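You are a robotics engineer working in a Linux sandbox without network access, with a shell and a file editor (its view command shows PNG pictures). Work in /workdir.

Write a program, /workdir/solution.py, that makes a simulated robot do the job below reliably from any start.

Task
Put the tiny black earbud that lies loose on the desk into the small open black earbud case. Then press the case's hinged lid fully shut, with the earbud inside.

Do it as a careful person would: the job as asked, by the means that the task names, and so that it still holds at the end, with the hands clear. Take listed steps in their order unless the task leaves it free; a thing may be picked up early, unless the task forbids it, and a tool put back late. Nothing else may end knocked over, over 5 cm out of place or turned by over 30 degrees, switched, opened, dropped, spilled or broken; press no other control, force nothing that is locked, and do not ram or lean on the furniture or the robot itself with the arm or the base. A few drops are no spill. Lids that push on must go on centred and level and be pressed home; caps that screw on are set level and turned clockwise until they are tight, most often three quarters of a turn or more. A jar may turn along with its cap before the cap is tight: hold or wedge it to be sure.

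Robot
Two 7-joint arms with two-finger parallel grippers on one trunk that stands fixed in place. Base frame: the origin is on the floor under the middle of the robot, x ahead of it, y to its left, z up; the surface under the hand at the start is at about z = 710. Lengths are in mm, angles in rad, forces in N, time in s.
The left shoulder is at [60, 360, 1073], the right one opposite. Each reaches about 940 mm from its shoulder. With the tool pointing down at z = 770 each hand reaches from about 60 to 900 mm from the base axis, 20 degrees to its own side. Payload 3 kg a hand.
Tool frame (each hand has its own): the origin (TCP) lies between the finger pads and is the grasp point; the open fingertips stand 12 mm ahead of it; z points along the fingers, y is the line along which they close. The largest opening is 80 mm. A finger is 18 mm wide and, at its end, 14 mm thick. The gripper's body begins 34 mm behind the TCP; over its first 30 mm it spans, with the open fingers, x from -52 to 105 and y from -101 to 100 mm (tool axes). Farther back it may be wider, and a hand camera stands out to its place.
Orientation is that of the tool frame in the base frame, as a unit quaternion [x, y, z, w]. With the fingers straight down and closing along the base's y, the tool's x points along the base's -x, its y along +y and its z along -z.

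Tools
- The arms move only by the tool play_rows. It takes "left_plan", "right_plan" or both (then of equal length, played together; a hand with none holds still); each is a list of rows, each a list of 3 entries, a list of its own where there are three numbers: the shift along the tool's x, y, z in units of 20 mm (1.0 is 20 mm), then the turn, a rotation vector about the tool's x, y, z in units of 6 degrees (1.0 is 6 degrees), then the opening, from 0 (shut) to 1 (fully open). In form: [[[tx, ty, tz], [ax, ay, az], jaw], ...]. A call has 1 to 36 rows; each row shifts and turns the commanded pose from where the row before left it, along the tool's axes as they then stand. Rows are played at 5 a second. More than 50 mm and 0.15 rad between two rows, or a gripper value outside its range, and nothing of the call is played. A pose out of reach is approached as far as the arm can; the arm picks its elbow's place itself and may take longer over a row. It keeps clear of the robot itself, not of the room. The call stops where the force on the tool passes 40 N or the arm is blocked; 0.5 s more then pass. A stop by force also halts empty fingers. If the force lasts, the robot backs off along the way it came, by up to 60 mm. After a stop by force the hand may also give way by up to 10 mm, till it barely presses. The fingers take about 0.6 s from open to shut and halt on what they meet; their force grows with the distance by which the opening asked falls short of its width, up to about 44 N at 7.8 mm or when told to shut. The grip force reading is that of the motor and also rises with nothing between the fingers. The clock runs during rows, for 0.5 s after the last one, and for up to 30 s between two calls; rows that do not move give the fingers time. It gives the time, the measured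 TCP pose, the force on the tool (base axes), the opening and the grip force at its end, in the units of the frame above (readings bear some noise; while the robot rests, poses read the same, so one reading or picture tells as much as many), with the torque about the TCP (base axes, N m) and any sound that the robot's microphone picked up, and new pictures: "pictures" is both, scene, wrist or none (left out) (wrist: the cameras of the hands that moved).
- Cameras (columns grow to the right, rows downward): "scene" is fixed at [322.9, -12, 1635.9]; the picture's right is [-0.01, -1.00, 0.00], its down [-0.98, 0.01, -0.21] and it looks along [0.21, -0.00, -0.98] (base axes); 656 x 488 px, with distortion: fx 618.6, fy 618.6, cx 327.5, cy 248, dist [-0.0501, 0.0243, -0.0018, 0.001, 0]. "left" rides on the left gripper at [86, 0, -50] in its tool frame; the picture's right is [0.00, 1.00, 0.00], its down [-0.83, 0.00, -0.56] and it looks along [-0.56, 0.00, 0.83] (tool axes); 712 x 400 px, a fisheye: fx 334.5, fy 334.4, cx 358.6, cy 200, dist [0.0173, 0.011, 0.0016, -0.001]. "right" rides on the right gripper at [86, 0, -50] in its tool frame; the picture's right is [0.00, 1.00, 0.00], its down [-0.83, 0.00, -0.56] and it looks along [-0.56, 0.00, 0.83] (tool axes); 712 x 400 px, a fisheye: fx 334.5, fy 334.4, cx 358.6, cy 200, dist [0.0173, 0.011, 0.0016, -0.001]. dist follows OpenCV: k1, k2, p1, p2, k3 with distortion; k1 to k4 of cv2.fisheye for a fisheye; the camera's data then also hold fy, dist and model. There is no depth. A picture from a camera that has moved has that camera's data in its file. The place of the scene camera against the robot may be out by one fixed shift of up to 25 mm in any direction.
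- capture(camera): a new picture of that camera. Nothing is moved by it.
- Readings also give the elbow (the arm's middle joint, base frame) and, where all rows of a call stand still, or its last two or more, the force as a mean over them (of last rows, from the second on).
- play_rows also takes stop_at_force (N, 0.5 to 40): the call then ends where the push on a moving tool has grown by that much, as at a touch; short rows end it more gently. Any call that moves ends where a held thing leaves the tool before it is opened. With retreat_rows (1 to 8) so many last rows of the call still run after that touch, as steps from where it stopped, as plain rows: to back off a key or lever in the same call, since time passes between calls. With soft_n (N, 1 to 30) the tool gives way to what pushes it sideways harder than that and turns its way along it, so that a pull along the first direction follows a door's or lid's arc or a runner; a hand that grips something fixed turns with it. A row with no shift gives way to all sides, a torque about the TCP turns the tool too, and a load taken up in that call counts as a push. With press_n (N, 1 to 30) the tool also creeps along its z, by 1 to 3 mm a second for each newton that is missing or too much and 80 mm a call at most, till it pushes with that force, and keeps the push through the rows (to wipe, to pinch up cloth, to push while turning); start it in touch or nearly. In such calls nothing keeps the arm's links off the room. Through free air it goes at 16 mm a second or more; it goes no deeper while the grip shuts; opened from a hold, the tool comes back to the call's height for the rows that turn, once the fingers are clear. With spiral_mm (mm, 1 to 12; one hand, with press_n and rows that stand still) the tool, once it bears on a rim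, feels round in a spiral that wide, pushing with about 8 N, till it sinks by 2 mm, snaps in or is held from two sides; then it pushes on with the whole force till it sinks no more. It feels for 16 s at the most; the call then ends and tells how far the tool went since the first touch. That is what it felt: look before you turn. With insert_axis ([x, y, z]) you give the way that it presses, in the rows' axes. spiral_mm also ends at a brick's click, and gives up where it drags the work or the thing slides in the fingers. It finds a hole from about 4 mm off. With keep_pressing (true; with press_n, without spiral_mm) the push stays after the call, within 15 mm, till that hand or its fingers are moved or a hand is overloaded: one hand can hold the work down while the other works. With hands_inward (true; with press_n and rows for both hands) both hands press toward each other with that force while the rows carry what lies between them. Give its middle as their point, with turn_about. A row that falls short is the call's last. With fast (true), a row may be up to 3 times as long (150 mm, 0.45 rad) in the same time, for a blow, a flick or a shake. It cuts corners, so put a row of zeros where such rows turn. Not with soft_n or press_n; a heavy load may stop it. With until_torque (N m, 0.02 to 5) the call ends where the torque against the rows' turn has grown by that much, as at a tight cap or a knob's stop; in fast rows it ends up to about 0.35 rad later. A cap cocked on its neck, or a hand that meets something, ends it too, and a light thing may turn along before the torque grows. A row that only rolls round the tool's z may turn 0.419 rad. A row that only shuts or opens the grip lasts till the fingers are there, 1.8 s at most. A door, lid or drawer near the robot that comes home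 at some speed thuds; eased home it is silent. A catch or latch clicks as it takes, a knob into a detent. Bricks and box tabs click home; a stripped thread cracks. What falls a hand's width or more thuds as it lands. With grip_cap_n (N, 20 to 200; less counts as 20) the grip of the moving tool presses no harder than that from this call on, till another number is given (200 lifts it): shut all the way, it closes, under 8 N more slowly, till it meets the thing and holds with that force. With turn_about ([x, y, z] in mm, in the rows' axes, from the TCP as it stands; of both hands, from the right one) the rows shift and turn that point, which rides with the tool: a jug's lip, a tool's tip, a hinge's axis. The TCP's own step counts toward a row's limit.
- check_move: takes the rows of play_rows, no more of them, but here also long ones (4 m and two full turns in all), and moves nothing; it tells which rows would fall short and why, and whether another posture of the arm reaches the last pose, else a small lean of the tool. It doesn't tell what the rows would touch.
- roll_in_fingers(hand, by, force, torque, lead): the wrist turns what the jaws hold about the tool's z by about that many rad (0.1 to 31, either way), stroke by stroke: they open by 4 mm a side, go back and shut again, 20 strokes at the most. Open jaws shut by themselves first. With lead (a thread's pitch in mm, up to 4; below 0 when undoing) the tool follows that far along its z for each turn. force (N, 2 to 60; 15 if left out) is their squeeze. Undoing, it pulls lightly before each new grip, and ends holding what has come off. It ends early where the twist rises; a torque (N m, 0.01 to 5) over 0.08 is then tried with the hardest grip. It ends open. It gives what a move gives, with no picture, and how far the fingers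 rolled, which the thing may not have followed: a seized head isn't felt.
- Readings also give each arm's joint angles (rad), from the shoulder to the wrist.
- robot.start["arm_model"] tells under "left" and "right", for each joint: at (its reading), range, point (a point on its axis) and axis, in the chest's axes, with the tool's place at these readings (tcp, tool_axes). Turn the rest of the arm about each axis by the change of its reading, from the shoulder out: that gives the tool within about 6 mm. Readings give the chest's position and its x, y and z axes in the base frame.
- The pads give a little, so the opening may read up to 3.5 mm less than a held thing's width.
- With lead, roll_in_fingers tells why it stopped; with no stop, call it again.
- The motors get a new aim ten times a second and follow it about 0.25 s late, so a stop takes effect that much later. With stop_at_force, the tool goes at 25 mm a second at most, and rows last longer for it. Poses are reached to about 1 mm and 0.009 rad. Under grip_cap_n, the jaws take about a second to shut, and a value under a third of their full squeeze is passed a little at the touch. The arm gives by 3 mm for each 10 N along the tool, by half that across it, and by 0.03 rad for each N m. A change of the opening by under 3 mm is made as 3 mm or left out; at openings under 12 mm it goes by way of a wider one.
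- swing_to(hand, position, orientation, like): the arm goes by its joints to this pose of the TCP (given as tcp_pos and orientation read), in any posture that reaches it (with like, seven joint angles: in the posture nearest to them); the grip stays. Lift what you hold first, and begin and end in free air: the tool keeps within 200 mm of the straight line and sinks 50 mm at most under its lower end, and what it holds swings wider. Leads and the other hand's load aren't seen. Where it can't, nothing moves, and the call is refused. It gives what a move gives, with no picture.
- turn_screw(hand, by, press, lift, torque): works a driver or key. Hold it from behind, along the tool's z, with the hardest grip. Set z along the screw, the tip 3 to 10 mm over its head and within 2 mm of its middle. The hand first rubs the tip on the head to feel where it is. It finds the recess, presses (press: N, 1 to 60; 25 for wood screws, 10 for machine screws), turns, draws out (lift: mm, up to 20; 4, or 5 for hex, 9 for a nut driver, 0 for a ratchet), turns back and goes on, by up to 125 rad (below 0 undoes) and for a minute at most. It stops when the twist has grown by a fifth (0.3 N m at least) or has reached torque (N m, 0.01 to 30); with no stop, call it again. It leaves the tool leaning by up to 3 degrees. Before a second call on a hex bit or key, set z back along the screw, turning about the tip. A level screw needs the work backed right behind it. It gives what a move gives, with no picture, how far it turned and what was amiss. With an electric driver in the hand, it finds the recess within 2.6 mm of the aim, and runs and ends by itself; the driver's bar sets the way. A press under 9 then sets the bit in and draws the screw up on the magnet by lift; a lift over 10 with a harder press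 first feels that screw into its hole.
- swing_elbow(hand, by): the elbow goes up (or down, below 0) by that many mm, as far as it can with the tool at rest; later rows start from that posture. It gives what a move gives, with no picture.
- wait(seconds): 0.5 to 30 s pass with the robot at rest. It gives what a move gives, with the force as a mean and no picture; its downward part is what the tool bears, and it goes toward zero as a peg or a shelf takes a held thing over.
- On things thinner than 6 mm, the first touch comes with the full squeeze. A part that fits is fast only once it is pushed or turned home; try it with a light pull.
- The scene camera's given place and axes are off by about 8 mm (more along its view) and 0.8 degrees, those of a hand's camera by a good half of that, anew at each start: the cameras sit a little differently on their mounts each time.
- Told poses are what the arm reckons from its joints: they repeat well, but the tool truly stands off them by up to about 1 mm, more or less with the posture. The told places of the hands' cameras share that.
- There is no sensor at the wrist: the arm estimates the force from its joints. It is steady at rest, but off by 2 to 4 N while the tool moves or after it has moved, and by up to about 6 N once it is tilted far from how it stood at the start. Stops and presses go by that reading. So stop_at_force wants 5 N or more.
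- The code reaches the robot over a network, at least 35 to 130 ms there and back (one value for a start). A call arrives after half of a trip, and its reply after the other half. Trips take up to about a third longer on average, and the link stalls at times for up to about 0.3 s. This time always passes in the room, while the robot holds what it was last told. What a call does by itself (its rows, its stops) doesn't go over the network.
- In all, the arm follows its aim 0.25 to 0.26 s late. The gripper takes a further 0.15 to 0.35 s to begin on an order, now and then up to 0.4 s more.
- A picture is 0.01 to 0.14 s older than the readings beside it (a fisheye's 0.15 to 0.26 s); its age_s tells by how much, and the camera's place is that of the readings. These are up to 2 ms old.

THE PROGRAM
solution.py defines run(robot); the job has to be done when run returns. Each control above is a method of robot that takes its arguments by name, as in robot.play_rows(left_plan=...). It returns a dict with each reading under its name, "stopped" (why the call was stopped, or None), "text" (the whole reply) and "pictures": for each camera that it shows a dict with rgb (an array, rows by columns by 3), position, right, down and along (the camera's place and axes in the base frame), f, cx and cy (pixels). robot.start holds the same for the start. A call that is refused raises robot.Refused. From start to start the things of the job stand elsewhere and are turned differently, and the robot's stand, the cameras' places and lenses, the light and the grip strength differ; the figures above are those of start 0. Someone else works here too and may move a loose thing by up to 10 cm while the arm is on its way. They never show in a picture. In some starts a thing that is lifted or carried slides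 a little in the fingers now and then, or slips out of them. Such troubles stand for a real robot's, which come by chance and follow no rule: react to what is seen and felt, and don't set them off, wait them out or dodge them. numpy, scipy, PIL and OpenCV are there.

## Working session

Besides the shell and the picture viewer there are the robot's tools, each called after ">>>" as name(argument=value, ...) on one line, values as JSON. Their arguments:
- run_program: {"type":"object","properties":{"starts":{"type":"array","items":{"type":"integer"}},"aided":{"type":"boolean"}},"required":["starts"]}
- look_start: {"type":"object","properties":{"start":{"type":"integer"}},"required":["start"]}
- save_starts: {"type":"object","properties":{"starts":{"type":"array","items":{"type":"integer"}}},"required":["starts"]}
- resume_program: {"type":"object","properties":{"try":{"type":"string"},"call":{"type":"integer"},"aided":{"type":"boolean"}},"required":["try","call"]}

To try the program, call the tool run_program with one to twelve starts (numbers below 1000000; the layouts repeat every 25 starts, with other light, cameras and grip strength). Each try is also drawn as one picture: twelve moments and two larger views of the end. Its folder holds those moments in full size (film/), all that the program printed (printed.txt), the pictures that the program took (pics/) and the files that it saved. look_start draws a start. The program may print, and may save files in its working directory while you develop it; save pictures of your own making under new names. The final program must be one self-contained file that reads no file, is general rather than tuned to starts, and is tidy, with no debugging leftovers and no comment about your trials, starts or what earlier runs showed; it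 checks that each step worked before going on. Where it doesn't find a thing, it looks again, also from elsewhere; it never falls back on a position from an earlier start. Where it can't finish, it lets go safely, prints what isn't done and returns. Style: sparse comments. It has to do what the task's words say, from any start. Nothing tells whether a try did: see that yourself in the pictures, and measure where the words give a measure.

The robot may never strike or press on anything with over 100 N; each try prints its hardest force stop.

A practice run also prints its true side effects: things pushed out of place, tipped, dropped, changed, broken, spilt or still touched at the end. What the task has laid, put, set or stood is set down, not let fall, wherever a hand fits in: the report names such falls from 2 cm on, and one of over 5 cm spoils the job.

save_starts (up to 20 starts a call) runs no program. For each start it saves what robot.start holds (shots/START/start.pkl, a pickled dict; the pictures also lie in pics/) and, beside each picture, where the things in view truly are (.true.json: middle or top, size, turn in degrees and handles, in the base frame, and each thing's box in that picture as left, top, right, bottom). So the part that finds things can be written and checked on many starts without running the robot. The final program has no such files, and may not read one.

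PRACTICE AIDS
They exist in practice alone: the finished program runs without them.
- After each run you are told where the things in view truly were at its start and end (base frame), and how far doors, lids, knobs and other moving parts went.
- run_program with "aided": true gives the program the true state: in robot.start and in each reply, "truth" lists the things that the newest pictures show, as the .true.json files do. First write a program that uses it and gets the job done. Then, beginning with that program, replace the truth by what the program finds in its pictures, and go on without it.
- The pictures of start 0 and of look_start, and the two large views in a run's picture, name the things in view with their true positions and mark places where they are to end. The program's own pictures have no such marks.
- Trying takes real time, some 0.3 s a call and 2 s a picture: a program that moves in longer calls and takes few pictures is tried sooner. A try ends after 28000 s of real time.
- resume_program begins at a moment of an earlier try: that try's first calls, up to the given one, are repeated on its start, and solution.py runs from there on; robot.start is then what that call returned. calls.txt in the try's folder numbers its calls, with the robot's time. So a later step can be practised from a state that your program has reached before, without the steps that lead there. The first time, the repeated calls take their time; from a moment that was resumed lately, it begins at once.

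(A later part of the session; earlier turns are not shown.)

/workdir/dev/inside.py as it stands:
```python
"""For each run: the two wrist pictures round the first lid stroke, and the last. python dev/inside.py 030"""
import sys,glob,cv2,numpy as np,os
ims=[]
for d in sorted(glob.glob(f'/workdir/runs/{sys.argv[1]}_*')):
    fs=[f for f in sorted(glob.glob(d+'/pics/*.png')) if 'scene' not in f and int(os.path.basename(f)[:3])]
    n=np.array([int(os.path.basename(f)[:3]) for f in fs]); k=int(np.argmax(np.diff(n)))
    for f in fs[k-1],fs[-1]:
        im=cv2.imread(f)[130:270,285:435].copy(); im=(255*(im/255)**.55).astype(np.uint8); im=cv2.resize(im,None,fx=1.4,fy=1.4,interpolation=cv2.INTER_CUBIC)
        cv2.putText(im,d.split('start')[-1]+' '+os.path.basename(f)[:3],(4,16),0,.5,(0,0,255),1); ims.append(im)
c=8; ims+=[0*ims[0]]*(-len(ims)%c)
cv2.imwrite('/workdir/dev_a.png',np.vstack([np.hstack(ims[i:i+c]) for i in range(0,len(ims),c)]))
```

>>> run_program(starts=[401,405,420,418,414,402,403,409,415,419,421,417])

```text
start 401: the program ran to its end; ended at 226 s after 85 calls; force stops 0; side effects: none; picture: runs/044_start401/film.png
truly, at the start (base frame, mm): earbud middle [608.0, -72.0, 716.0], turned 69.0 degrees; earbud case middle [518.0, 112.0, 720.0], turned 79.0 degrees; earbud case lid middle [491.0, 117.0, 747.0], turned to 100.0 degrees (shut 0.0, open 100.0); microphone mute button middle [571.0, 140.0, 893.0], slid to -0.0 (shut 0.0, open 2.0); microphone middle [564.0, 124.0, 860.0], turned to -0.0 degrees (shut -10.0, open 45.0); microphone forearm middle [656.0, 240.0, 884.0], turned to -0.0 degrees (shut -40.0, open 60.0); microphone arm middle [585.0, 246.0, 813.0], turned to 0.0 degrees (shut -50.0, open 15.0); left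 ctrl key middle [556.0, -296.0, 729.0], slid to -0.0 (shut 0.0, open 3.0); caps key middle [594.0, -301.0, 731.0], slid to -0.0 (shut 0.0, open 3.0); left shift key middle [575.0, -305.0, 730.0], slid to -0.0 (shut 0.0, open 3.0); tab key middle [613.0, -298.0, 732.0], slid to -0.0 (shut 0.0, open 3.0); tick key middle [632.0, -294.0, 733.0], slid to -0.0 (shut 0.0, open 3.0); brown phone middle [807.0, -159.0, 828.0], turned 1.0 degrees; sys key middle [556.0, -320.0, 729.0], slid to -0.0 (shut 0.0, open 3.0); esc key middle [651.0, -294.0, 734.0], slid to -0.0 (shut 0.0, open 3.0); one key middle [632.0, -313.0, 733.0], slid to -0.0 (shut 0.0, open 3.0)
truly, at the end (base frame, mm): earbud case middle [481.0, 112.0, 720.0], turned 89.0 degrees; earbud case lid middle [481.0, 112.0, 736.0], turned to -0.0 degrees (shut 0.0, open 100.0); aluminium wrist rest middle [493.0, -440.0, 722.0], turned -90.0 degrees; microphone arm middle [585.0, 246.0, 813.0], turned to 0.0 degrees (shut -50.0, open 15.0); microphone forearm middle [656.0, 240.0, 884.0], turned to -0.0 degrees (shut -40.0, open 60.0); space key middle [556.0, -415.0, 729.0], slid to -0.0 (shut 0.0, open 3.0); right alt key middle [556.0, -484.0, 729.0], slid to -0.0 (shut 0.0, open 3.0); fn key middle [556.0, -503.0, 729.0], slid to -0.0 (shut 0.0, open 3.0); n key middle [575.0, -431.0, 730.0], slid to -0.0 (shut 0.0, open 3.0); m key middle [575.0, -450.0, 730.0], slid to -0.0 (shut 0.0, open 3.0); right ctrl key middle [556.0, -522.0, 729.0], slid to -0.0 (shut 0.0, open 3.0); b key middle [575.0, -412.0, 730.0], slid to -0.0 (shut 0.0, open 3.0); comma key middle [575.0, -469.0, 730.0], slid to -0.0 (shut 0.0, open 3.0); microphone mute button middle [571.0, 140.0, 893.0], slid to -0.0 (shut 0.0, open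 2.0); v key middle [575.0, -393.0, 730.0], slid to -0.0 (shut 0.0, open 3.0); dot key middle [575.0, -488.0, 730.0], slid to -0.0 (shut 0.0, open 3.0)
truly, parts that move: earbud case lid turns from 0 (shut) to 100 (open) degrees: 100 at the start, -0 to 100 on the way, -0 at the end; microphone mute button slides from 0 (shut) to 2 (open) mm: -0 at the start, -0 to -0 on the way, -0 at the end; microphone turns from -10 (shut) to 45 (open) degrees: -0 at the start, -0 to -0 on the way, -0 at the end; microphone forearm turns from -40 (shut) to 60 (open) degrees: -0 at the start, -0 to -0 on the way, -0 at the end; microphone arm turns from -50 (shut) to 15 (open) degrees: 0 at the start, 0 to 0 on the way, 0 at the end; left ctrl key slides from 0 (shut) to 3 (open) mm: -0 at the start, -0 to -0 on the way, -0 at the end; caps key slides from 0 (shut) to 3 (open) mm: -0 at the start, -0 to -0 on the way, -0 at the end; left shift key slides from 0 (shut) to 3 (open) mm: -0 at the start, -0 to -0 on the way, -0 at the end
Done: the earbud is in the case and the lid is shut.

start 405: the program ran to its end; ended at 315 s after 135 calls; force stops 0; side effects: none; picture: runs/044_start405/film.png
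truly, at the start (base frame, mm): earbud middle [822.0, 67.0, 716.0], turned -27.0 degrees; earbud case middle [846.0, -5.0, 720.0], turned 106.0 degrees; earbud case lid middle [820.0, -13.0, 747.0], turned to 100.0 degrees (shut 0.0, open 100.0); left ctrl key middle [856.0, -296.0, 729.0], slid to -0.0 (shut 0.0, open 3.0); sys key middle [856.0, -320.0, 729.0], slid to -0.0 (shut 0.0, open 3.0); left alt key middle [856.0, -344.0, 729.0], slid to -0.0 (shut 0.0, open 3.0); microphone mute button middle [871.0, 140.0, 893.0], slid to -0.0 (shut 0.0, open 2.0); aluminium wrist rest middle [793.0, -440.0, 722.0], turned -90.0 degrees; left shift key middle [875.0, -306.0, 730.0], slid to -0.0 (shut 0.0, open 3.0); z key middle [875.0, -336.0, 730.0], slid to -0.0 (shut 0.0, open 3.0); microphone middle [864.0, 124.0, 860.0], turned to -0.0 degrees (shut -10.0, open 45.0); x key middle [875.0, -355.0, 730.0], slid to -0.0 (shut 0.0, open 3.0); caps key middle [894.0, -301.0, 731.0], slid to -0.0 (shut 0.0, open 3.0); c key middle [875.0, -374.0, 730.0], slid to -0.0 (shut 0.0, open 3.0); a key middle [894.0, -327.0, 731.0], slid to -0.0 (shut 0.0, open 3.0); space key middle [856.0, -415.0, 729.0], slid to -0.0 (shut 0.0, open 3.0)
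truly, at the end (base frame, mm): earbud case middle [825.0, 11.0, 720.0], turned 106.0 degrees; earbud case lid middle [825.0, 11.0, 736.0], turned to -0.0 degrees (shut 0.0, open 100.0)
truly, parts that move: earbud case lid turns from 0 (shut) to 100 (open) degrees: 100 at the start, -0 to 100 on the way, -0 at the end; left ctrl key slides from 0 (shut) to 3 (open) mm: -0 at the start, -0 to -0 on the way, -0 at the end; sys key slides from 0 (shut) to 3 (open) mm: -0 at the start, -0 to -0 on the way, -0 at the end; left alt key slides from 0 (shut) to 3 (open) mm: -0 at the start, -0 to -0 on the way, -0 at the end; microphone mute button slides from 0 (shut) to 2 (open) mm: -0 at the start, -0 to -0 on the way, -0 at the end; left shift key slides from 0 (shut) to 3 (open) mm: -0 at the start, -0 to -0 on the way, -0 at the end; z key slides from 0 (shut) to 3 (open) mm: -0 at the start, -0 to -0 on the way, -0 at the end; microphone turns from -10 (shut) to 45 (open) degrees: -0 at the start, -0 to -0 on the way, -0 at the end
Trying again: the finger did not meet the lid.
Trying again: the case is not seen where it was.
Done: the earbud is in the case and the lid is shut.

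start 420: the program ran to its end; ended at 400 s after 125 calls; force stops 0; side effects: none; picture: runs/044_start420/film.png
truly, at the start (base frame, mm): earbud middle [456.0, 52.0, 716.0], turned 159.0 degrees; earbud case middle [498.0, 127.0, 720.0], turned 175.0 degrees; earbud case lid middle [496.0, 100.0, 747.0], turned to 100.0 degrees (shut 0.0, open 100.0); microphone mute button middle [571.0, 190.0, 893.0], slid to -0.0 (shut 0.0, open 2.0); microphone forearm middle [656.0, 290.0, 884.0], turned to -0.0 degrees (shut -40.0, open 60.0); microphone arm middle [585.0, 296.0, 813.0], turned to 0.0 degrees (shut -50.0, open 15.0); microphone middle [564.0, 174.0, 860.0], turned to -0.0 degrees (shut -10.0, open 45.0); headset middle [650.0, 435.0, 801.0], turned -90.0 degrees; brown phone middle [807.0, -109.0, 828.0], turned 1.0 degrees; tick key middle [632.0, -244.0, 733.0], slid to -0.0 (shut 0.0, open 3.0); tab key middle [613.0, -248.0, 732.0], slid to -0.0 (shut 0.0, open 3.0); left ctrl key middle [556.0, -246.0, 729.0], slid to -0.0 (shut 0.0, open 3.0); caps key middle [594.0, -251.0, 731.0], slid to -0.0 (shut 0.0, open 3.0); left shift key middle [575.0, -255.0, 730.0], slid to -0.0 (shut 0.0, open 3.0); esc key middle [651.0, -244.0, 734.0], slid to -0.0 (shut 0.0, open 3.0); one key middle [632.0, -263.0, 733.0], slid to -0.0 (shut 0.0, open 3.0)
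truly, at the end (base frame, mm): earbud case middle [482.0, 128.0, 720.0], turned 20.0 degrees; earbud case lid middle [482.0, 128.0, 736.0], turned to -0.0 degrees (shut 0.0, open 100.0); microphone mute button middle [571.0, 190.0, 893.0], slid to -0.0 (shut 0.0, open 2.0); microphone arm middle [585.0, 296.0, 813.0], turned to 0.0 degrees (shut -50.0, open 15.0); microphone forearm middle [656.0, 290.0, 884.0], turned to -0.0 degrees (shut -40.0, open 60.0); aluminium wrist rest middle [493.0, -390.0, 722.0], turned -90.0 degrees; microphone middle [564.0, 174.0, 860.0], turned to -0.0 degrees (shut -10.0, open 45.0); right alt key middle [556.0, -434.0, 729.0], slid to -0.0 (shut 0.0, open 3.0); fn key middle [556.0, -453.0, 729.0], slid to -0.0 (shut 0.0, open 3.0); right ctrl key middle [556.0, -472.0, 729.0], slid to -0.0 (shut 0.0, open 3.0); left key middle [556.0, -491.0, 729.0], slid to -0.0 (shut 0.0, open 3.0); down key middle [556.0, -510.0, 729.0], slid to -0.0 (shut 0.0, open 3.0); space key middle [556.0, -365.0, 729.0], slid to -0.0 (shut 0.0, open 3.0); dot key middle [575.0, -438.0, 730.0], slid to -0.0 (shut 0.0, open 3.0); slash key middle [575.0, -457.0, 730.0], slid to -0.0 (shut 0.0, open 3.0); comma key middle [575.0, -419.0, 730.0], slid to -0.0 (shut 0.0, open 3.0)
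truly, parts that move: earbud case lid turns from 0 (shut) to 100 (open) degrees: 100 at the start, -0 to 100 on the way, -0 at the end; microphone mute button slides from 0 (shut) to 2 (open) mm: -0 at the start, -0 to -0 on the way, -0 at the end; microphone forearm turns from -40 (shut) to 60 (open) degrees: -0 at the start, -0 to -0 on the way, -0 at the end; microphone arm turns from -50 (shut) to 15 (open) degrees: 0 at the start, 0 to 0 on the way, 0 at the end; microphone turns from -10 (shut) to 45 (open) degrees: -0 at the start, -0 to -0 on the way, -0 at the end; tick key slides from 0 (shut) to 3 (open) mm: -0 at the start, -0 to -0 on the way, -0 at the end; tab key slides from 0 (shut) to 3 (open) mm: -0 at the start, -0 to -0 on the way, -0 at the end; left ctrl key slides from 0 (shut) to 3 (open) mm: -0 at the start, -0 to -0 on the way, -0 at the end
Trying again: the finger did not meet the lid.
Done: the earbud is in the case and the lid is shut.

start 418: the program ran to its end; ended at 237 s after 80 calls; force stops 0; side effects: none; picture: runs/044_start418/film.png
truly, at the start (base frame, mm): earbud middle [646.0, 55.0, 716.0], turned -61.0 degrees; earbud case middle [485.0, 155.0, 720.0], turned 155.0 degrees; earbud case lid middle [474.0, 130.0, 747.0], turned to 100.0 degrees (shut 0.0, open 100.0); left ctrl key middle [556.0, -246.0, 729.0], slid to -0.0 (shut 0.0, open 3.0); caps key middle [594.0, -251.0, 731.0], slid to -0.0 (shut 0.0, open 3.0); left shift key middle [575.0, -255.0, 730.0], slid to -0.0 (shut 0.0, open 3.0); tab key middle [613.0, -248.0, 732.0], slid to -0.0 (shut 0.0, open 3.0); tick key middle [632.0, -244.0, 733.0], slid to -0.0 (shut 0.0, open 3.0); microphone mute button middle [571.0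, 190.0, 893.0], slid to -0.0 (shut 0.0, open 2.0); microphone middle [564.0, 174.0, 860.0], turned to -0.0 degrees (shut -10.0, open 45.0); esc key middle [651.0, -244.0, 734.0], slid to -0.0 (shut 0.0, open 3.0); sys key middle [556.0, -270.0, 729.0], slid to -0.0 (shut 0.0, open 3.0); brown phone middle [807.0, -109.0, 828.0], turned 1.0 degrees; microphone arm middle [585.0, 296.0, 813.0], turned to 0.0 degrees (shut -50.0, open 15.0); one key middle [632.0, -263.0, 733.0], slid to -0.0 (shut 0.0, open 3.0); q key middle [613.0, -272.0, 732.0], slid to -0.0 (shut 0.0, open 3.0)
truly, at the end (base frame, mm): earbud case middle [494.0, 131.0, 720.0], turned 165.0 degrees; earbud case lid middle [494.0, 131.0, 736.0], turned to -0.0 degrees (shut 0.0, open 100.0); microphone arm middle [585.0, 296.0, 813.0], turned to 0.0 degrees (shut -50.0, open 15.0); microphone mute button middle [571.0, 190.0, 893.0], slid to -0.0 (shut 0.0, open 2.0); microphone forearm middle [656.0, 290.0, 884.0], turned to -0.0 degrees (shut -40.0, open 60.0); aluminium wrist rest middle [493.0, -390.0, 722.0], turned -90.0 degrees; microphone middle [564.0, 174.0, 860.0], turned to -0.0 degrees (shut -10.0, open 45.0); right alt key middle [556.0, -434.0, 729.0], slid to -0.0 (shut 0.0, open 3.0); fn key middle [556.0, -453.0, 729.0], slid to -0.0 (shut 0.0, open 3.0); right ctrl key middle [556.0, -472.0, 729.0], slid to -0.0 (shut 0.0, open 3.0); left key middle [556.0, -491.0, 729.0], slid to -0.0 (shut 0.0, open 3.0); down key middle [556.0, -510.0, 729.0], slid to -0.0 (shut 0.0, open 3.0); space key middle [556.0, -365.0, 729.0], slid to -0.0 (shut 0.0, open 3.0); dot key middle [575.0, -438.0, 730.0], slid to -0.0 (shut 0.0, open 3.0); slash key middle [575.0, -457.0, 730.0], slid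 to -0.0 (shut 0.0, open 3.0); comma key middle [575.0, -419.0, 730.0], slid to -0.0 (shut 0.0, open 3.0)
truly, parts that move: earbud case lid turns from 0 (shut) to 100 (open) degrees: 100 at the start, -0 to 100 on the way, -0 at the end; left ctrl key slides from 0 (shut) to 3 (open) mm: -0 at the start, -0 to -0 on the way, -0 at the end; caps key slides from 0 (shut) to 3 (open) mm: -0 at the start, -0 to -0 on the way, -0 at the end; left shift key slides from 0 (shut) to 3 (open) mm: -0 at the start, -0 to -0 on the way, -0 at the end; tab key slides from 0 (shut) to 3 (open) mm: -0 at the start, -0 to -0 on the way, -0 at the end; tick key slides from 0 (shut) to 3 (open) mm: -0 at the start, -0 to -0 on the way, -0 at the end; microphone mute button slides from 0 (shut) to 2 (open) mm: -0 at the start, -0 to -0 on the way, -0 at the end; microphone turns from -10 (shut) to 45 (open) degrees: -0 at the start, -0 to -0 on the way, -0 at the end
Done: the earbud is in the case and the lid is shut.

start 414: the program ran to its end; ended at 190 s after 80 calls; force stops 0; side effects: none; picture: runs/044_start414/film.png
truly, at the start (base frame, mm): earbud middle [202.0, -49.0, 716.0], turned -121.0 degrees; earbud case middle [415.0, -12.0, 720.0], turned -49.0 degrees; earbud case lid middle [436.0, 6.0, 747.0], turned to 100.0 degrees (shut 0.0, open 100.0); brown phone middle [557.0, -209.0, 828.0], turned 1.0 degrees; small monitor middle [578.0, -468.0, 846.0], turned to -0.0 degrees (shut 0.0, open 20.0); microphone forearm middle [406.0, 190.0, 884.0], turned to -0.0 degrees (shut -40.0, open 60.0); lantern dial middle [722.0, 149.0, 848.0], turned to 120.0 degrees (shut 0.0, open 180.0); lantern handle middle [722.0, 149.0, 836.0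], turned to 0.0 degrees (shut -80.0, open 80.0); esc key middle [401.0, -344.0, 734.0], slid to -0.0 (shut 0.0, open 3.0); function one key middle [401.0, -363.0, 734.0], slid to -0.0 (shut 0.0, open 3.0); function two key middle [401.0, -382.0, 734.0], slid to -0.0 (shut 0.0, open 3.0); tick key middle [382.0, -344.0, 733.0], slid to -0.0 (shut 0.0, open 3.0); one key middle [382.0, -363.0, 733.0], slid to -0.0 (shut 0.0, open 3.0); function three key middle [401.0, -401.0, 734.0], slid to -0.0 (shut 0.0, open 3.0); two key middle [382.0, -382.0, 733.0], slid to -0.0 (shut 0.0, open 3.0); microphone mute button middle [321.0, 90.0, 893.0], slid to -0.0 (shut 0.0, open 2.0)
truly, at the end (base frame, mm): earbud case middle [410.0, -27.0, 720.0], turned -55.0 degrees; earbud case lid middle [410.0, -27.0, 736.0], turned to -0.0 degrees (shut 0.0, open 100.0); small monitor middle [578.0, -468.0, 846.0], turned to -0.0 degrees (shut 0.0, open 20.0); wide monitor middle [695.0, -474.0, 1135.0], turned to 0.0 degrees (shut -5.0, open 5.0); microphone forearm middle [406.0, 190.0, 884.0], turned to -0.0 degrees (shut -40.0, open 60.0); headset middle [400.0, 335.0, 801.0], turned -90.0 degrees; function five key middle [401.0, -439.0, 734.0], slid to -0.0 (shut 0.0, open 3.0); function six key middle [401.0, -458.0, 734.0], slid to -0.0 (shut 0.0, open 3.0); function four key middle [401.0, -420.0, 734.0], slid to -0.0 (shut 0.0, open 3.0); five key middle [382.0, -439.0, 733.0], slid to -0.0 (shut 0.0, open 3.0); six key middle [382.0, -458.0, 733.0], slid to -0.0 (shut 0.0, open 3.0); four key middle [382.0, -420.0, 733.0], slid to -0.0 (shut 0.0, open 3.0); function seven key middle [401.0, -477.0, 734.0], slid to -0.0 (shut 0.0, open 3.0); function three key middle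 [401.0, -401.0, 734.0], slid to -0.0 (shut 0.0, open 3.0); seven key middle [382.0, -477.0, 733.0], slid to -0.0 (shut 0.0, open 3.0); t key middle [363.0, -448.0, 732.0], slid to -0.0 (shut 0.0, open 3.0)
truly, parts that move: earbud case lid turns from 0 (shut) to 100 (open) degrees: 100 at the start, -0 to 100 on the way, -0 at the end; small monitor turns from 0 (shut) to 20 (open) degrees: -0 at the start, -0 to -0 on the way, -0 at the end; microphone forearm turns from -40 (shut) to 60 (open) degrees: -0 at the start, -0 to -0 on the way, -0 at the end; lantern dial turns from 0 (shut) to 180 (open) degrees: 120 at the start, 120 to 120 on the way, 120 at the end; lantern handle turns from -80 (shut) to 80 (open) degrees: 0 at the start, 0 to 0 on the way, 0 at the end; esc key slides from 0 (shut) to 3 (open) mm: -0 at the start, -0 to -0 on the way, -0 at the end; function one key slides from 0 (shut) to 3 (open) mm: -0 at the start, -0 to -0 on the way, -0 at the end; function two key slides from 0 (shut) to 3 (open) mm: -0 at the start, -0 to -0 on the way, -0 at the end
Done: the earbud is in the case and the lid is shut.

start 402: the program ran to its end; ended at 261 s after 93 calls; force stops 0; side effects: none; picture: runs/044_start402/film.png
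truly, at the start (base frame, mm): earbud middle [449.0, 42.0, 716.0], turned 146.0 degrees; earbud case middle [613.0, -41.0, 720.0], turned 7.0 degrees; earbud case lid middle [610.0, -14.0, 747.0], turned to 100.0 degrees (shut 0.0, open 100.0); microphone forearm middle [606.0, 190.0, 884.0], turned to -0.0 degrees (shut -40.0, open 60.0); microphone arm middle [535.0, 196.0, 813.0], turned to 0.0 degrees (shut -50.0, open 15.0); microphone mute button middle [521.0, 91.0, 893.0], slid to -0.0 (shut 0.0, open 2.0); headset middle [600.0, 335.0, 801.0], turned -90.0 degrees; microphone middle [514.0, 74.0, 860.0], turned to -0.0 degrees (shut -10.0, open 45.0); brown phone middle [757.0, -209.0, 828.0], turned 1.0 degrees; tick key middle [582.0, -343.0, 733.0], slid to -0.0 (shut 0.0, open 3.0); tab key middle [563.0, -348.0, 732.0], slid to -0.0 (shut 0.0, open 3.0); caps key middle [544.0, -351.0, 731.0], slid to -0.0 (shut 0.0, open 3.0); esc key middle [601.0, -343.0, 734.0], slid to -0.0 (shut 0.0, open 3.0); one key middle [582.0, -362.0, 733.0], slid to -0.0 (shut 0.0, open 3.0); left shift key middle [525.0, -355.0, 730.0], slid to -0.0 (shut 0.0, open 3.0); left ctrl key middle [506.0, -346.0, 729.0], slid to -0.0 (shut 0.0, open 3.0)
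truly, at the end (base frame, mm): earbud middle [607.0, -58.0, 720.0], turned -108.0 degrees; earbud case middle [605.0, -61.0, 720.0], turned -17.0 degrees; earbud case lid middle [605.0, -61.0, 736.0], turned to -0.0 degrees (shut 0.0, open 100.0); aluminium wrist rest middle [443.0, -490.0, 722.0], turned -90.0 degrees; space key middle [506.0, -465.0, 729.0], slid to -0.0 (shut 0.0, open 3.0); left alt key middle [506.0, -393.0, 729.0], slid to -0.0 (shut 0.0, open 3.0); v key middle [525.0, -443.0, 730.0], slid to -0.0 (shut 0.0, open 3.0); c key middle [525.0, -424.0, 730.0], slid to -0.0 (shut 0.0, open 3.0); b key middle [525.0, -462.0, 730.0], slid to -0.0 (shut 0.0, open 3.0); sys key middle [506.0, -370.0, 729.0], slid to -0.0 (shut 0.0, open 3.0); x key middle [525.0, -405.0, 730.0], slid to -0.0 (shut 0.0, open 3.0); n key middle [525.0, -481.0, 730.0], slid to -0.0 (shut 0.0, open 3.0); z key middle [525.0, -386.0, 730.0], slid to -0.0 (shut 0.0, open 3.0); m key middle [525.0, -500.0, 730.0], slid to -0.0 (shut 0.0, open 3.0); right alt key middle [506.0, -533.0, 729.0], slid to -0.0 (shut 0.0, open 3.0); left ctrl key middle [506.0, -346.0, 729.0], slid to -0.0 (shut 0.0, open 3.0)
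truly, parts that move: earbud case lid turns from 0 (shut) to 100 (open) degrees: 100 at the start, -0 to 100 on the way, -0 at the end; microphone forearm turns from -40 (shut) to 60 (open) degrees: -0 at the start, -0 to -0 on the way, -0 at the end; microphone arm turns from -50 (shut) to 15 (open) degrees: 0 at the start, 0 to 0 on the way, 0 at the end; microphone mute button slides from 0 (shut) to 2 (open) mm: -0 at the start, -0 to -0 on the way, -0 at the end; microphone turns from -10 (shut) to 45 (open) degrees: -0 at the start, -0 to -0 on the way, -0 at the end; tick key slides from 0 (shut) to 3 (open) mm: -0 at the start, -0 to -0 on the way, -0 at the end; tab key slides from 0 (shut) to 3 (open) mm: -0 at the start, -0 to -0 on the way, -0 at the end; caps key slides from 0 (shut) to 3 (open) mm: -0 at the start, -0 to -0 on the way, -0 at the end
Done: the earbud is in the case and the lid is shut.

start 403: the program ran to its end; ended at 300 s after 113 calls; force stops 0; side effects: none; picture: runs/044_start403/film.png
truly, at the start (base frame, mm): earbud middle [568.0, 4.0, 716.0], turned -78.0 degrees; earbud case middle [483.0, 115.0, 720.0], turned 179.0 degrees; earbud case lid middle [482.0, 87.0, 747.0], turned to 100.0 degrees (shut 0.0, open 100.0); microphone forearm middle [656.0, 290.0, 884.0], turned to -0.0 degrees (shut -40.0, open 60.0); microphone mute button middle [571.0, 190.0, 893.0], slid to -0.0 (shut 0.0, open 2.0); microphone arm middle [585.0, 296.0, 813.0], turned to 0.0 degrees (shut -50.0, open 15.0); microphone middle [564.0, 174.0, 860.0], turned to -0.0 degrees (shut -10.0, open 45.0); headset middle [650.0, 435.0, 801.0], turned -90.0 degrees; left ctrl key middle [556.0, -246.0, 729.0], slid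 to -0.0 (shut 0.0, open 3.0); caps key middle [594.0, -251.0, 731.0], slid to -0.0 (shut 0.0, open 3.0); left shift key middle [575.0, -255.0, 730.0], slid to -0.0 (shut 0.0, open 3.0); tab key middle [613.0, -248.0, 732.0], slid to -0.0 (shut 0.0, open 3.0); tick key middle [632.0, -244.0, 733.0], slid to -0.0 (shut 0.0, open 3.0); sys key middle [556.0, -270.0, 729.0], slid to -0.0 (shut 0.0, open 3.0); esc key middle [651.0, -244.0, 734.0], slid to -0.0 (shut 0.0, open 3.0); brown phone middle [807.0, -109.0, 828.0], turned 1.0 degrees
truly, at the end (base frame, mm): earbud case middle [478.0, 117.0, 720.0], turned -169.0 degrees; earbud case lid middle [478.0, 117.0, 736.0], turned to -0.0 degrees (shut 0.0, open 100.0); microphone arm middle [585.0, 296.0, 813.0], turned to 0.0 degrees (shut -50.0, open 15.0); microphone mute button middle [571.0, 190.0, 893.0], slid to -0.0 (shut 0.0, open 2.0); microphone forearm middle [656.0, 290.0, 884.0], turned to -0.0 degrees (shut -40.0, open 60.0); aluminium wrist rest middle [493.0, -390.0, 722.0], turned -90.0 degrees; right alt key middle [556.0, -434.0, 729.0], slid to -0.0 (shut 0.0, open 3.0); fn key middle [556.0, -453.0, 729.0], slid to -0.0 (shut 0.0, open 3.0); microphone middle [564.0, 174.0, 860.0], turned to -0.0 degrees (shut -10.0, open 45.0); right ctrl key middle [556.0, -472.0, 729.0], slid to -0.0 (shut 0.0, open 3.0); left key middle [556.0, -491.0, 729.0], slid to -0.0 (shut 0.0, open 3.0); down key middle [556.0, -510.0, 729.0], slid to -0.0 (shut 0.0, open 3.0); space key middle [556.0, -365.0, 729.0], slid to -0.0 (shut 0.0, open 3.0); dot key middle [575.0, -438.0, 730.0], slid to -0.0 (shut 0.0, open 3.0); slash key middle [575.0, -457.0, 730.0], slid to -0.0 (shut 0.0, open 3.0); comma key middle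 [575.0, -419.0, 730.0], slid to -0.0 (shut 0.0, open 3.0)
truly, parts that move: earbud case lid turns from 0 (shut) to 100 (open) degrees: 100 at the start, -0 to 100 on the way, -0 at the end; microphone forearm turns from -40 (shut) to 60 (open) degrees: -0 at the start, -0 to -0 on the way, -0 at the end; microphone mute button slides from 0 (shut) to 2 (open) mm: -0 at the start, -0 to -0 on the way, -0 at the end; microphone arm turns from -50 (shut) to 15 (open) degrees: 0 at the start, 0 to 0 on the way, 0 at the end; microphone turns from -10 (shut) to 45 (open) degrees: -0 at the start, -0 to -0 on the way, -0 at the end; left ctrl key slides from 0 (shut) to 3 (open) mm: -0 at the start, -0 to -0 on the way, -0 at the end; caps key slides from 0 (shut) to 3 (open) mm: -0 at the start, -0 to -0 on the way, -0 at the end; left shift key slides from 0 (shut) to 3 (open) mm: -0 at the start, -0 to -0 on the way, -0 at the end
Trying again: the case is not seen where it was.
Trying again: the case is not seen where it was.
Done: the earbud is in the case and the lid is shut.

start 409: the program ran to its end; ended at 123 s after 55 calls; force stops 0; side effects: none; picture: runs/044_start409/film.png
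truly, at the start (base frame, mm): earbud middle [567.0, 13.0, 716.0], turned -142.0 degrees; earbud case middle [473.0, 2.0, 720.0], turned 171.0 degrees; earbud case lid middle [469.0, -25.0, 747.0], turned to 100.0 degrees (shut 0.0, open 100.0); microphone mute button middle [471.0, 140.0, 893.0], slid to -0.0 (shut 0.0, open 2.0); microphone forearm middle [556.0, 240.0, 884.0], turned to -0.0 degrees (shut -40.0, open 60.0); microphone middle [464.0, 124.0, 860.0], turned to -0.0 degrees (shut -10.0, open 45.0); microphone arm middle [485.0, 246.0, 813.0], turned to 0.0 degrees (shut -50.0, open 15.0); brown phone middle [707.0, -159.0, 828.0], turned 1.0 degrees; tick key middle [532.0, -294.0, 733.0], slid to -0.0 (shut 0.0, open 3.0); esc key middle [551.0, -294.0, 734.0], slid to -0.0 (shut 0.0, open 3.0); tab key middle [513.0, -298.0, 732.0], slid to -0.0 (shut 0.0, open 3.0); caps key middle [494.0, -301.0, 731.0], slid to -0.0 (shut 0.0, open 3.0); one key middle [532.0, -313.0, 733.0], slid to -0.0 (shut 0.0, open 3.0); function one key middle [551.0, -313.0, 734.0], slid to -0.0 (shut 0.0, open 3.0); left shift key middle [475.0, -305.0, 730.0], slid to -0.0 (shut 0.0, open 3.0); left ctrl key middle [456.0, -296.0, 729.0], slid to -0.0 (shut 0.0, open 3.0)
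truly, at the end (base frame, mm): earbud middle [471.0, -11.0, 720.0], turned -91.0 degrees; earbud case middle [472.0, -5.0, 720.0], turned 179.0 degrees; earbud case lid middle [472.0, -5.0, 736.0], turned to -0.0 degrees (shut 0.0, open 100.0); microphone forearm middle [556.0, 240.0, 884.0], turned to -0.0 degrees (shut -40.0, open 60.0); microphone arm middle [485.0, 246.0, 813.0], turned to 0.0 degrees (shut -50.0, open 15.0); headset middle [550.0, 385.0, 801.0], turned -90.0 degrees; space key middle [456.0, -415.0, 729.0], slid to -0.0 (shut 0.0, open 3.0); aluminium wrist rest middle [393.0, -440.0, 722.0], turned -90.0 degrees; right alt key middle [456.0, -484.0, 729.0], slid to -0.0 (shut 0.0, open 3.0); n key middle [475.0, -431.0, 730.0], slid to -0.0 (shut 0.0, open 3.0); m key middle [475.0, -450.0, 730.0], slid to -0.0 (shut 0.0, open 3.0); b key middle [475.0, -412.0, 730.0], slid to -0.0 (shut 0.0, open 3.0); comma key middle [475.0, -469.0, 730.0], slid to -0.0 (shut 0.0, open 3.0); fn key middle [456.0, -503.0, 729.0], slid to -0.0 (shut 0.0, open 3.0); v key middle [475.0, -393.0, 730.0], slid to -0.0 (shut 0.0, open 3.0); microphone mute button middle [471.0, 140.0, 893.0], slid to -0.0 (shut 0.0, open 2.0)
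truly, parts that move: earbud case lid turns from 0 (shut) to 100 (open) degrees: 100 at the start, -0 to 100 on the way, -0 at the end; microphone mute button slides from 0 (shut) to 2 (open) mm: -0 at the start, -0 to -0 on the way, -0 at the end; microphone forearm turns from -40 (shut) to 60 (open) degrees: -0 at the start, -0 to -0 on the way, -0 at the end; microphone turns from -10 (shut) to 45 (open) degrees: -0 at the start, -0 to -0 on the way, -0 at the end; microphone arm turns from -50 (shut) to 15 (open) degrees: 0 at the start, 0 to 0 on the way, 0 at the end; tick key slides from 0 (shut) to 3 (open) mm: -0 at the start, -0 to -0 on the way, -0 at the end; esc key slides from 0 (shut) to 3 (open) mm: -0 at the start, -0 to -0 on the way, -0 at the end; tab key slides from 0 (shut) to 3 (open) mm: -0 at the start, -0 to -0 on the way, -0 at the end
Done: the earbud is in the case and the lid is shut.

start 415: the program ran to its end; ended at 167 s after 67 calls; force stops 0; side effects: none; picture: runs/044_start415/film.png
truly, at the start (base frame, mm): earbud middle [460.0, -63.0, 716.0], turned -88.0 degrees; earbud case middle [365.0, -83.0, 720.0], turned -168.0 degrees; earbud case lid middle [371.0, -110.0, 747.0], turned to 100.0 degrees (shut 0.0, open 100.0); microphone mute button middle [471.0, 41.0, 893.0], slid to -0.0 (shut 0.0, open 2.0); microphone middle [464.0, 24.0, 860.0], turned to -0.0 degrees (shut -10.0, open 45.0); microphone forearm middle [556.0, 140.0, 884.0], turned to -0.0 degrees (shut -40.0, open 60.0); microphone arm middle [485.0, 146.0, 813.0], turned to 0.0 degrees (shut -50.0, open 15.0); caps key middle [494.0, -401.0, 731.0], slid to -0.0 (shut 0.0, open 3.0); left ctrl key middle [456.0, -396.0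, 729.0], slid to -0.0 (shut 0.0, open 3.0); left shift key middle [475.0, -405.0, 730.0], slid to -0.0 (shut 0.0, open 3.0); tab key middle [513.0, -398.0, 732.0], slid to -0.0 (shut 0.0, open 3.0); tick key middle [532.0, -393.0, 733.0], slid to -0.0 (shut 0.0, open 3.0); sys key middle [456.0, -420.0, 729.0], slid to -0.0 (shut 0.0, open 3.0); a key middle [494.0, -427.0, 731.0], slid to -0.0 (shut 0.0, open 3.0); q key middle [513.0, -422.0, 732.0], slid to -0.0 (shut 0.0, open 3.0); one key middle [532.0, -412.0, 733.0], slid to -0.0 (shut 0.0, open 3.0)
truly, at the end (base frame, mm): earbud case middle [365.0, -84.0, 720.0], turned -168.0 degrees; earbud case lid middle [365.0, -84.0, 736.0], turned to -0.0 degrees (shut 0.0, open 100.0); left alt key middle [456.0, -443.0, 729.0], slid to -0.0 (shut 0.0, open 3.0); sys key middle [456.0, -420.0, 729.0], slid to -0.0 (shut 0.0, open 3.0); left ctrl key middle [456.0, -396.0, 729.0], slid to -0.0 (shut 0.0, open 3.0); z key middle [475.0, -436.0, 730.0], slid to -0.0 (shut 0.0, open 3.0); x key middle [475.0, -455.0, 730.0], slid to -0.0 (shut 0.0, open 3.0); left shift key middle [475.0, -405.0, 730.0], slid to -0.0 (shut 0.0, open 3.0); c key middle [475.0, -474.0, 730.0], slid to -0.0 (shut 0.0, open 3.0); v key middle [475.0, -493.0, 730.0], slid to -0.0 (shut 0.0, open 3.0); s key middle [494.0, -446.0, 731.0], slid to -0.0 (shut 0.0, open 3.0); a key middle [494.0, -427.0, 731.0], slid to -0.0 (shut 0.0, open 3.0); space key middle [456.0, -515.0, 729.0], slid to -0.0 (shut 0.0, open 3.0); d key middle [494.0, -465.0, 731.0], slid to -0.0 (shut 0.0, open 3.0); caps key middle [494.0, -401.0, 731.0], slid to -0.0 (shut 0.0, open 3.0); f key middle [494.0, -484.0, 731.0], slid to -0.0 (shut 0.0, open 3.0)
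truly, parts that move: earbud case lid turns from 0 (shut) to 100 (open) degrees: 100 at the start, -0 to 100 on the way, -0 at the end; microphone mute button slides from 0 (shut) to 2 (open) mm: -0 at the start, -0 to -0 on the way, -0 at the end; microphone turns from -10 (shut) to 45 (open) degrees: -0 at the start, -0 to -0 on the way, -0 at the end; microphone forearm turns from -40 (shut) to 60 (open) degrees: -0 at the start, -0 to -0 on the way, -0 at the end; microphone arm turns from -50 (shut) to 15 (open) degrees: 0 at the start, 0 to 0 on the way, 0 at the end; caps key slides from 0 (shut) to 3 (open) mm: -0 at the start, -0 to -0 on the way, -0 at the end; left ctrl key slides from 0 (shut) to 3 (open) mm: -0 at the start, -0 to -0 on the way, -0 at the end; left shift key slides from 0 (shut) to 3 (open) mm: -0 at the start, -0 to -0 on the way, -0 at the end
Done: the earbud is in the case and the lid is shut.

start 419: the program ran to its end; ended at 171 s after 70 calls; force stops 0; side effects: none; picture: runs/044_start419/film.png
truly, at the start (base frame, mm): earbud middle [363.0, 107.0, 716.0], turned -58.0 degrees; earbud case middle [448.0, 143.0, 720.0], turned 89.0 degrees; earbud case lid middle [421.0, 144.0, 747.0], turned to 100.0 degrees (shut 0.0, open 100.0); microphone forearm middle [456.0, 340.0, 884.0], turned to -0.0 degrees (shut -40.0, open 60.0); brown phone middle [607.0, -59.0, 828.0], turned 1.0 degrees; microphone arm middle [385.0, 346.0, 813.0], turned to 0.0 degrees (shut -50.0, open 15.0); headset middle [450.0, 485.0, 801.0], turned -90.0 degrees; microphone mute button middle [371.0, 241.0, 893.0], slid to -0.0 (shut 0.0, open 2.0); steel tumbler middle [561.0, 106.0, 796.0], turned -90.0 degrees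; microphone middle [364.0, 224.0, 860.0], turned to -0.0 degrees (shut -10.0, open 45.0); esc key middle [451.0, -193.0, 734.0], slid to -0.0 (shut 0.0, open 3.0); tick key middle [432.0, -193.0, 733.0], slid to -0.0 (shut 0.0, open 3.0); function one key middle [451.0, -212.0, 734.0], slid to -0.0 (shut 0.0, open 3.0); tab key middle [413.0, -198.0, 732.0], slid to -0.0 (shut 0.0, open 3.0); one key middle [432.0, -212.0, 733.0], slid to -0.0 (shut 0.0, open 3.0); function two key middle [451.0, -231.0, 734.0], slid to -0.0 (shut 0.0, open 3.0)
truly, at the end (base frame, mm): earbud case middle [443.0, 144.0, 720.0], turned 87.0 degrees; earbud case lid middle [443.0, 144.0, 736.0], turned to -0.0 degrees (shut 0.0, open 100.0); microphone forearm middle [456.0, 340.0, 884.0], turned to -0.0 degrees (shut -40.0, open 60.0); microphone mute button middle [371.0, 241.0, 893.0], slid to -0.0 (shut 0.0, open 2.0); microphone arm middle [385.0, 346.0, 813.0], turned to 0.0 degrees (shut -50.0, open 15.0); microphone middle [364.0, 224.0, 860.0], turned to -0.0 degrees (shut -10.0, open 45.0); headset middle [450.0, 485.0, 801.0], turned -90.0 degrees; del key middle [451.0, -478.0, 739.0], slid to -0.0 (shut 0.0, open 3.0); close bracket key middle [413.0, -431.0, 732.0], slid to -0.0 (shut 0.0, open 3.0); backslash key middle [413.0, -455.0, 732.0], slid to -0.0 (shut 0.0, open 3.0); enter key middle [394.0, -448.0, 731.0], slid to -0.0 (shut 0.0, open 3.0); back key middle [432.0, -450.0, 733.0], slid to -0.0 (shut 0.0, open 3.0); quote key middle [394.0, -417.0, 731.0], slid to -0.0 (shut 0.0, open 3.0); open bracket key middle [413.0, -412.0, 732.0], slid to -0.0 (shut 0.0, open 3.0); equals key middle [432.0, -421.0, 733.0], slid to -0.0 (shut 0.0, open 3.0); right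 shift key middle [375.0, -433.0, 730.0], slid to -0.0 (shut 0.0, open 3.0)
truly, parts that move: earbud case lid turns from 0 (shut) to 100 (open) degrees: 100 at the start, -0 to 100 on the way, -0 at the end; microphone forearm turns from -40 (shut) to 60 (open) degrees: -0 at the start, -0 to -0 on the way, -0 at the end; microphone arm turns from -50 (shut) to 15 (open) degrees: 0 at the start, 0 to 0 on the way, 0 at the end; microphone mute button slides from 0 (shut) to 2 (open) mm: -0 at the start, -0 to -0 on the way, -0 at the end; microphone turns from -10 (shut) to 45 (open) degrees: -0 at the start, -0 to -0 on the way, -0 at the end; esc key slides from 0 (shut) to 3 (open) mm: -0 at the start, -0 to -0 on the way, -0 at the end; tick key slides from 0 (shut) to 3 (open) mm: -0 at the start, -0 to -0 on the way, -0 at the end; function one key slides from 0 (shut) to 3 (open) mm: -0 at the start, -0 to -0 on the way, -0 at the end
Done: the earbud is in the case and the lid is shut.

start 421: the program ran to its end; ended at 232 s after 86 calls; force stops 0; side effects: none; picture: runs/044_start421/film.png
truly, at the start (base frame, mm): earbud middle [363.0, -70.0, 716.0], turned 152.0 degrees; earbud case middle [487.0, 107.0, 720.0], turned -45.0 degrees; earbud case lid middle [506.0, 126.0, 747.0], turned to 100.0 degrees (shut 0.0, open 100.0); brown phone middle [607.0, -159.0, 828.0], turned 1.0 degrees; microphone forearm middle [456.0, 240.0, 884.0], turned to -0.0 degrees (shut -40.0, open 60.0); small monitor middle [628.0, -418.0, 846.0], turned to -0.0 degrees (shut 0.0, open 20.0); headset middle [450.0, 385.0, 801.0], turned -90.0 degrees; microphone arm middle [385.0, 246.0, 813.0], turned to 0.0 degrees (shut -50.0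, open 15.0); wide monitor middle [745.0, -424.0, 1135.0], turned to 0.0 degrees (shut -5.0, open 5.0); microphone mute button middle [371.0, 140.0, 893.0], slid to -0.0 (shut 0.0, open 2.0); steel tumbler middle [561.0, 6.0, 796.0], turned -90.0 degrees; microphone middle [364.0, 124.0, 860.0], turned to -0.0 degrees (shut -10.0, open 45.0); small monitor stand middle [650.0, -418.0, 756.0], turned -90.0 degrees; esc key middle [451.0, -294.0, 734.0], slid to -0.0 (shut 0.0, open 3.0); desk riser middle [757.0, -435.0, 781.0], turned -90.0 degrees; function one key middle [451.0, -313.0, 734.0], slid to -0.0 (shut 0.0, open 3.0)
truly, at the end (base frame, mm): earbud middle [483.0, 101.0, 720.0], turned -85.0 degrees; earbud case middle [474.0, 109.0, 720.0], turned -66.0 degrees; earbud case lid middle [474.0, 109.0, 736.0], turned to -0.0 degrees (shut 0.0, open 100.0); microphone forearm middle [456.0, 240.0, 884.0], turned to -0.0 degrees (shut -40.0, open 60.0); headset middle [450.0, 385.0, 801.0], turned -90.0 degrees; microphone arm middle [385.0, 246.0, 813.0], turned to 0.0 degrees (shut -50.0, open 15.0); small monitor middle [628.0, -418.0, 846.0], turned to -0.0 degrees (shut 0.0, open 20.0); u key middle [413.0, -436.0, 732.0], slid to -0.0 (shut 0.0, open 3.0); j key middle [394.0, -441.0, 731.0], slid to -0.0 (shut 0.0, open 3.0); i key middle [413.0, -455.0, 732.0], slid to -0.0 (shut 0.0, open 3.0); y key middle [413.0, -417.0, 732.0], slid to -0.0 (shut 0.0, open 3.0); h key middle [394.0, -422.0, 731.0], slid to -0.0 (shut 0.0, open 3.0); eight key middle [432.0, -446.0, 733.0], slid to -0.0 (shut 0.0, open 3.0); seven key middle [432.0, -427.0, 733.0], slid to -0.0 (shut 0.0, open 3.0); k key middle [394.0, -460.0, 731.0], slid to -0.0 (shut 0.0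, open 3.0); nine key middle [432.0, -465.0, 733.0], slid to -0.0 (shut 0.0, open 3.0)
truly, parts that move: earbud case lid turns from 0 (shut) to 100 (open) degrees: 100 at the start, -0 to 100 on the way, -0 at the end; microphone forearm turns from -40 (shut) to 60 (open) degrees: -0 at the start, -0 to -0 on the way, -0 at the end; small monitor turns from 0 (shut) to 20 (open) degrees: -0 at the start, -0 to -0 on the way, -0 at the end; microphone arm turns from -50 (shut) to 15 (open) degrees: 0 at the start, 0 to 0 on the way, 0 at the end; wide monitor turns from -5 (shut) to 5 (open) degrees: 0 at the start, 0 to 0 on the way, 0 at the end; microphone mute button slides from 0 (shut) to 2 (open) mm: -0 at the start, -0 to -0 on the way, -0 at the end; microphone turns from -10 (shut) to 45 (open) degrees: -0 at the start, -0 to -0 on the way, -0 at the end; esc key slides from 0 (shut) to 3 (open) mm: -0 at the start, -0 to -0 on the way, -0 at the end
Done: the earbud is in the case and the lid is shut.

start 417: the program ran to its end; ended at 222 s after 88 calls; force stops 0; side effects: none; picture: runs/044_start417/film.png
truly, at the start (base frame, mm): earbud middle [309.0, 120.0, 716.0], turned -55.0 degrees; earbud case middle [398.0, -37.0, 720.0], turned 104.0 degrees; earbud case lid middle [371.0, -44.0, 747.0], turned to 100.0 degrees (shut 0.0, open 100.0); microphone forearm middle [456.0, 240.0, 884.0], turned to -0.0 degrees (shut -40.0, open 60.0); small monitor middle [628.0, -418.0, 846.0], turned to -0.0 degrees (shut 0.0, open 20.0); lantern dial middle [772.0, 199.0, 848.0], turned to 120.0 degrees (shut 0.0, open 180.0); lantern handle middle [772.0, 199.0, 836.0], turned to 0.0 degrees (shut -80.0, open 80.0);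 wide monitor middle [745.0, -424.0, 1135.0], turned to 0.0 degrees (shut -5.0, open 5.0); brown phone middle [607.0, -159.0, 828.0], turned 1.0 degrees; microphone mute button middle [371.0, 140.0, 893.0], slid to -0.0 (shut 0.0, open 2.0); table lantern middle [772.0, 199.0, 777.0], turned -98.0 degrees; microphone arm middle [385.0, 246.0, 813.0], turned to 0.0 degrees (shut -50.0, open 15.0); steel tumbler middle [561.0, 6.0, 796.0], turned -90.0 degrees; microphone middle [364.0, 124.0, 860.0], turned to -0.0 degrees (shut -10.0, open 45.0); function one key middle [451.0, -313.0, 734.0], slid to -0.0 (shut 0.0, open 3.0); function two key middle [451.0, -332.0, 734.0], slid to -0.0 (shut 0.0, open 3.0)
truly, at the end (base frame, mm): earbud case middle [394.0, -39.0, 720.0], turned 103.0 degrees; earbud case lid middle [394.0, -39.0, 736.0], turned to -0.0 degrees (shut 0.0, open 100.0); j key middle [394.0, -441.0, 731.0], slid to -0.0 (shut 0.0, open 3.0); u key middle [413.0, -436.0, 732.0], slid to -0.0 (shut 0.0, open 3.0); h key middle [394.0, -422.0, 731.0], slid to -0.0 (shut 0.0, open 3.0); k key middle [394.0, -460.0, 731.0], slid to -0.0 (shut 0.0, open 3.0); n key middle [375.0, -431.0, 730.0], slid to -0.0 (shut 0.0, open 3.0); m key middle [375.0, -450.0, 730.0], slid to -0.0 (shut 0.0, open 3.0); i key middle [413.0, -455.0, 732.0], slid to -0.0 (shut 0.0, open 3.0); y key middle [413.0, -417.0, 732.0], slid to -0.0 (shut 0.0, open 3.0); b key middle [375.0, -412.0, 730.0], slid to -0.0 (shut 0.0, open 3.0); comma key middle [375.0, -469.0, 730.0], slid to -0.0 (shut 0.0, open 3.0); eight key middle [432.0, -446.0, 733.0], slid to -0.0 (shut 0.0, open 3.0); g key middle [394.0, -403.0, 731.0], slid to -0.0 (shut 0.0, open 3.0); o key middle [413.0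, -474.0, 732.0], slid to -0.0 (shut 0.0, open 3.0); l key middle [394.0, -479.0, 731.0], slid to -0.0 (shut 0.0, open 3.0)
truly, parts that move: earbud case lid turns from 0 (shut) to 100 (open) degrees: 100 at the start, -0 to 100 on the way, -0 at the end; microphone forearm turns from -40 (shut) to 60 (open) degrees: -0 at the start, -0 to -0 on the way, -0 at the end; small monitor turns from 0 (shut) to 20 (open) degrees: -0 at the start, -0 to -0 on the way, -0 at the end; lantern dial turns from 0 (shut) to 180 (open) degrees: 120 at the start, 120 to 120 on the way, 120 at the end; lantern handle turns from -80 (shut) to 80 (open) degrees: 0 at the start, 0 to 0 on the way, 0 at the end; wide monitor turns from -5 (shut) to 5 (open) degrees: 0 at the start, 0 to 0 on the way, 0 at the end; microphone mute button slides from 0 (shut) to 2 (open) mm: -0 at the start, -0 to -0 on the way, -0 at the end; microphone arm turns from -50 (shut) to 15 (open) degrees: 0 at the start, 0 to 0 on the way, 0 at the end
Done: the earbud is in the case and the lid is shut.
```

```bash
cd /workdir; python dev/inside.py 044; ls runs/044_start420/pics | grep png | tr '\n' ' '; cut -c1-150 runs/044_start420/calls.txt | head -5
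```

```text
000_left.png 000_right.png 000_scene.png 006_right.png 010_right.png 014_right.png 018_right.png 025_right.png 029_right.png 036_right.png 040_right.png 047_right.png 051_right.png 060_right.png 064_right.png 077_right.png 081_right.png 088_right.png 093_left.png 097_left.png 102_left.png 113_left.png 116_left.png 132_left.png 138_right.png 150_right.png 1 3.0 s play_rows
2 4.7 s play_rows
3 7.7 s play_rows
4 8.8 s wait
5 8.9 s capture
```

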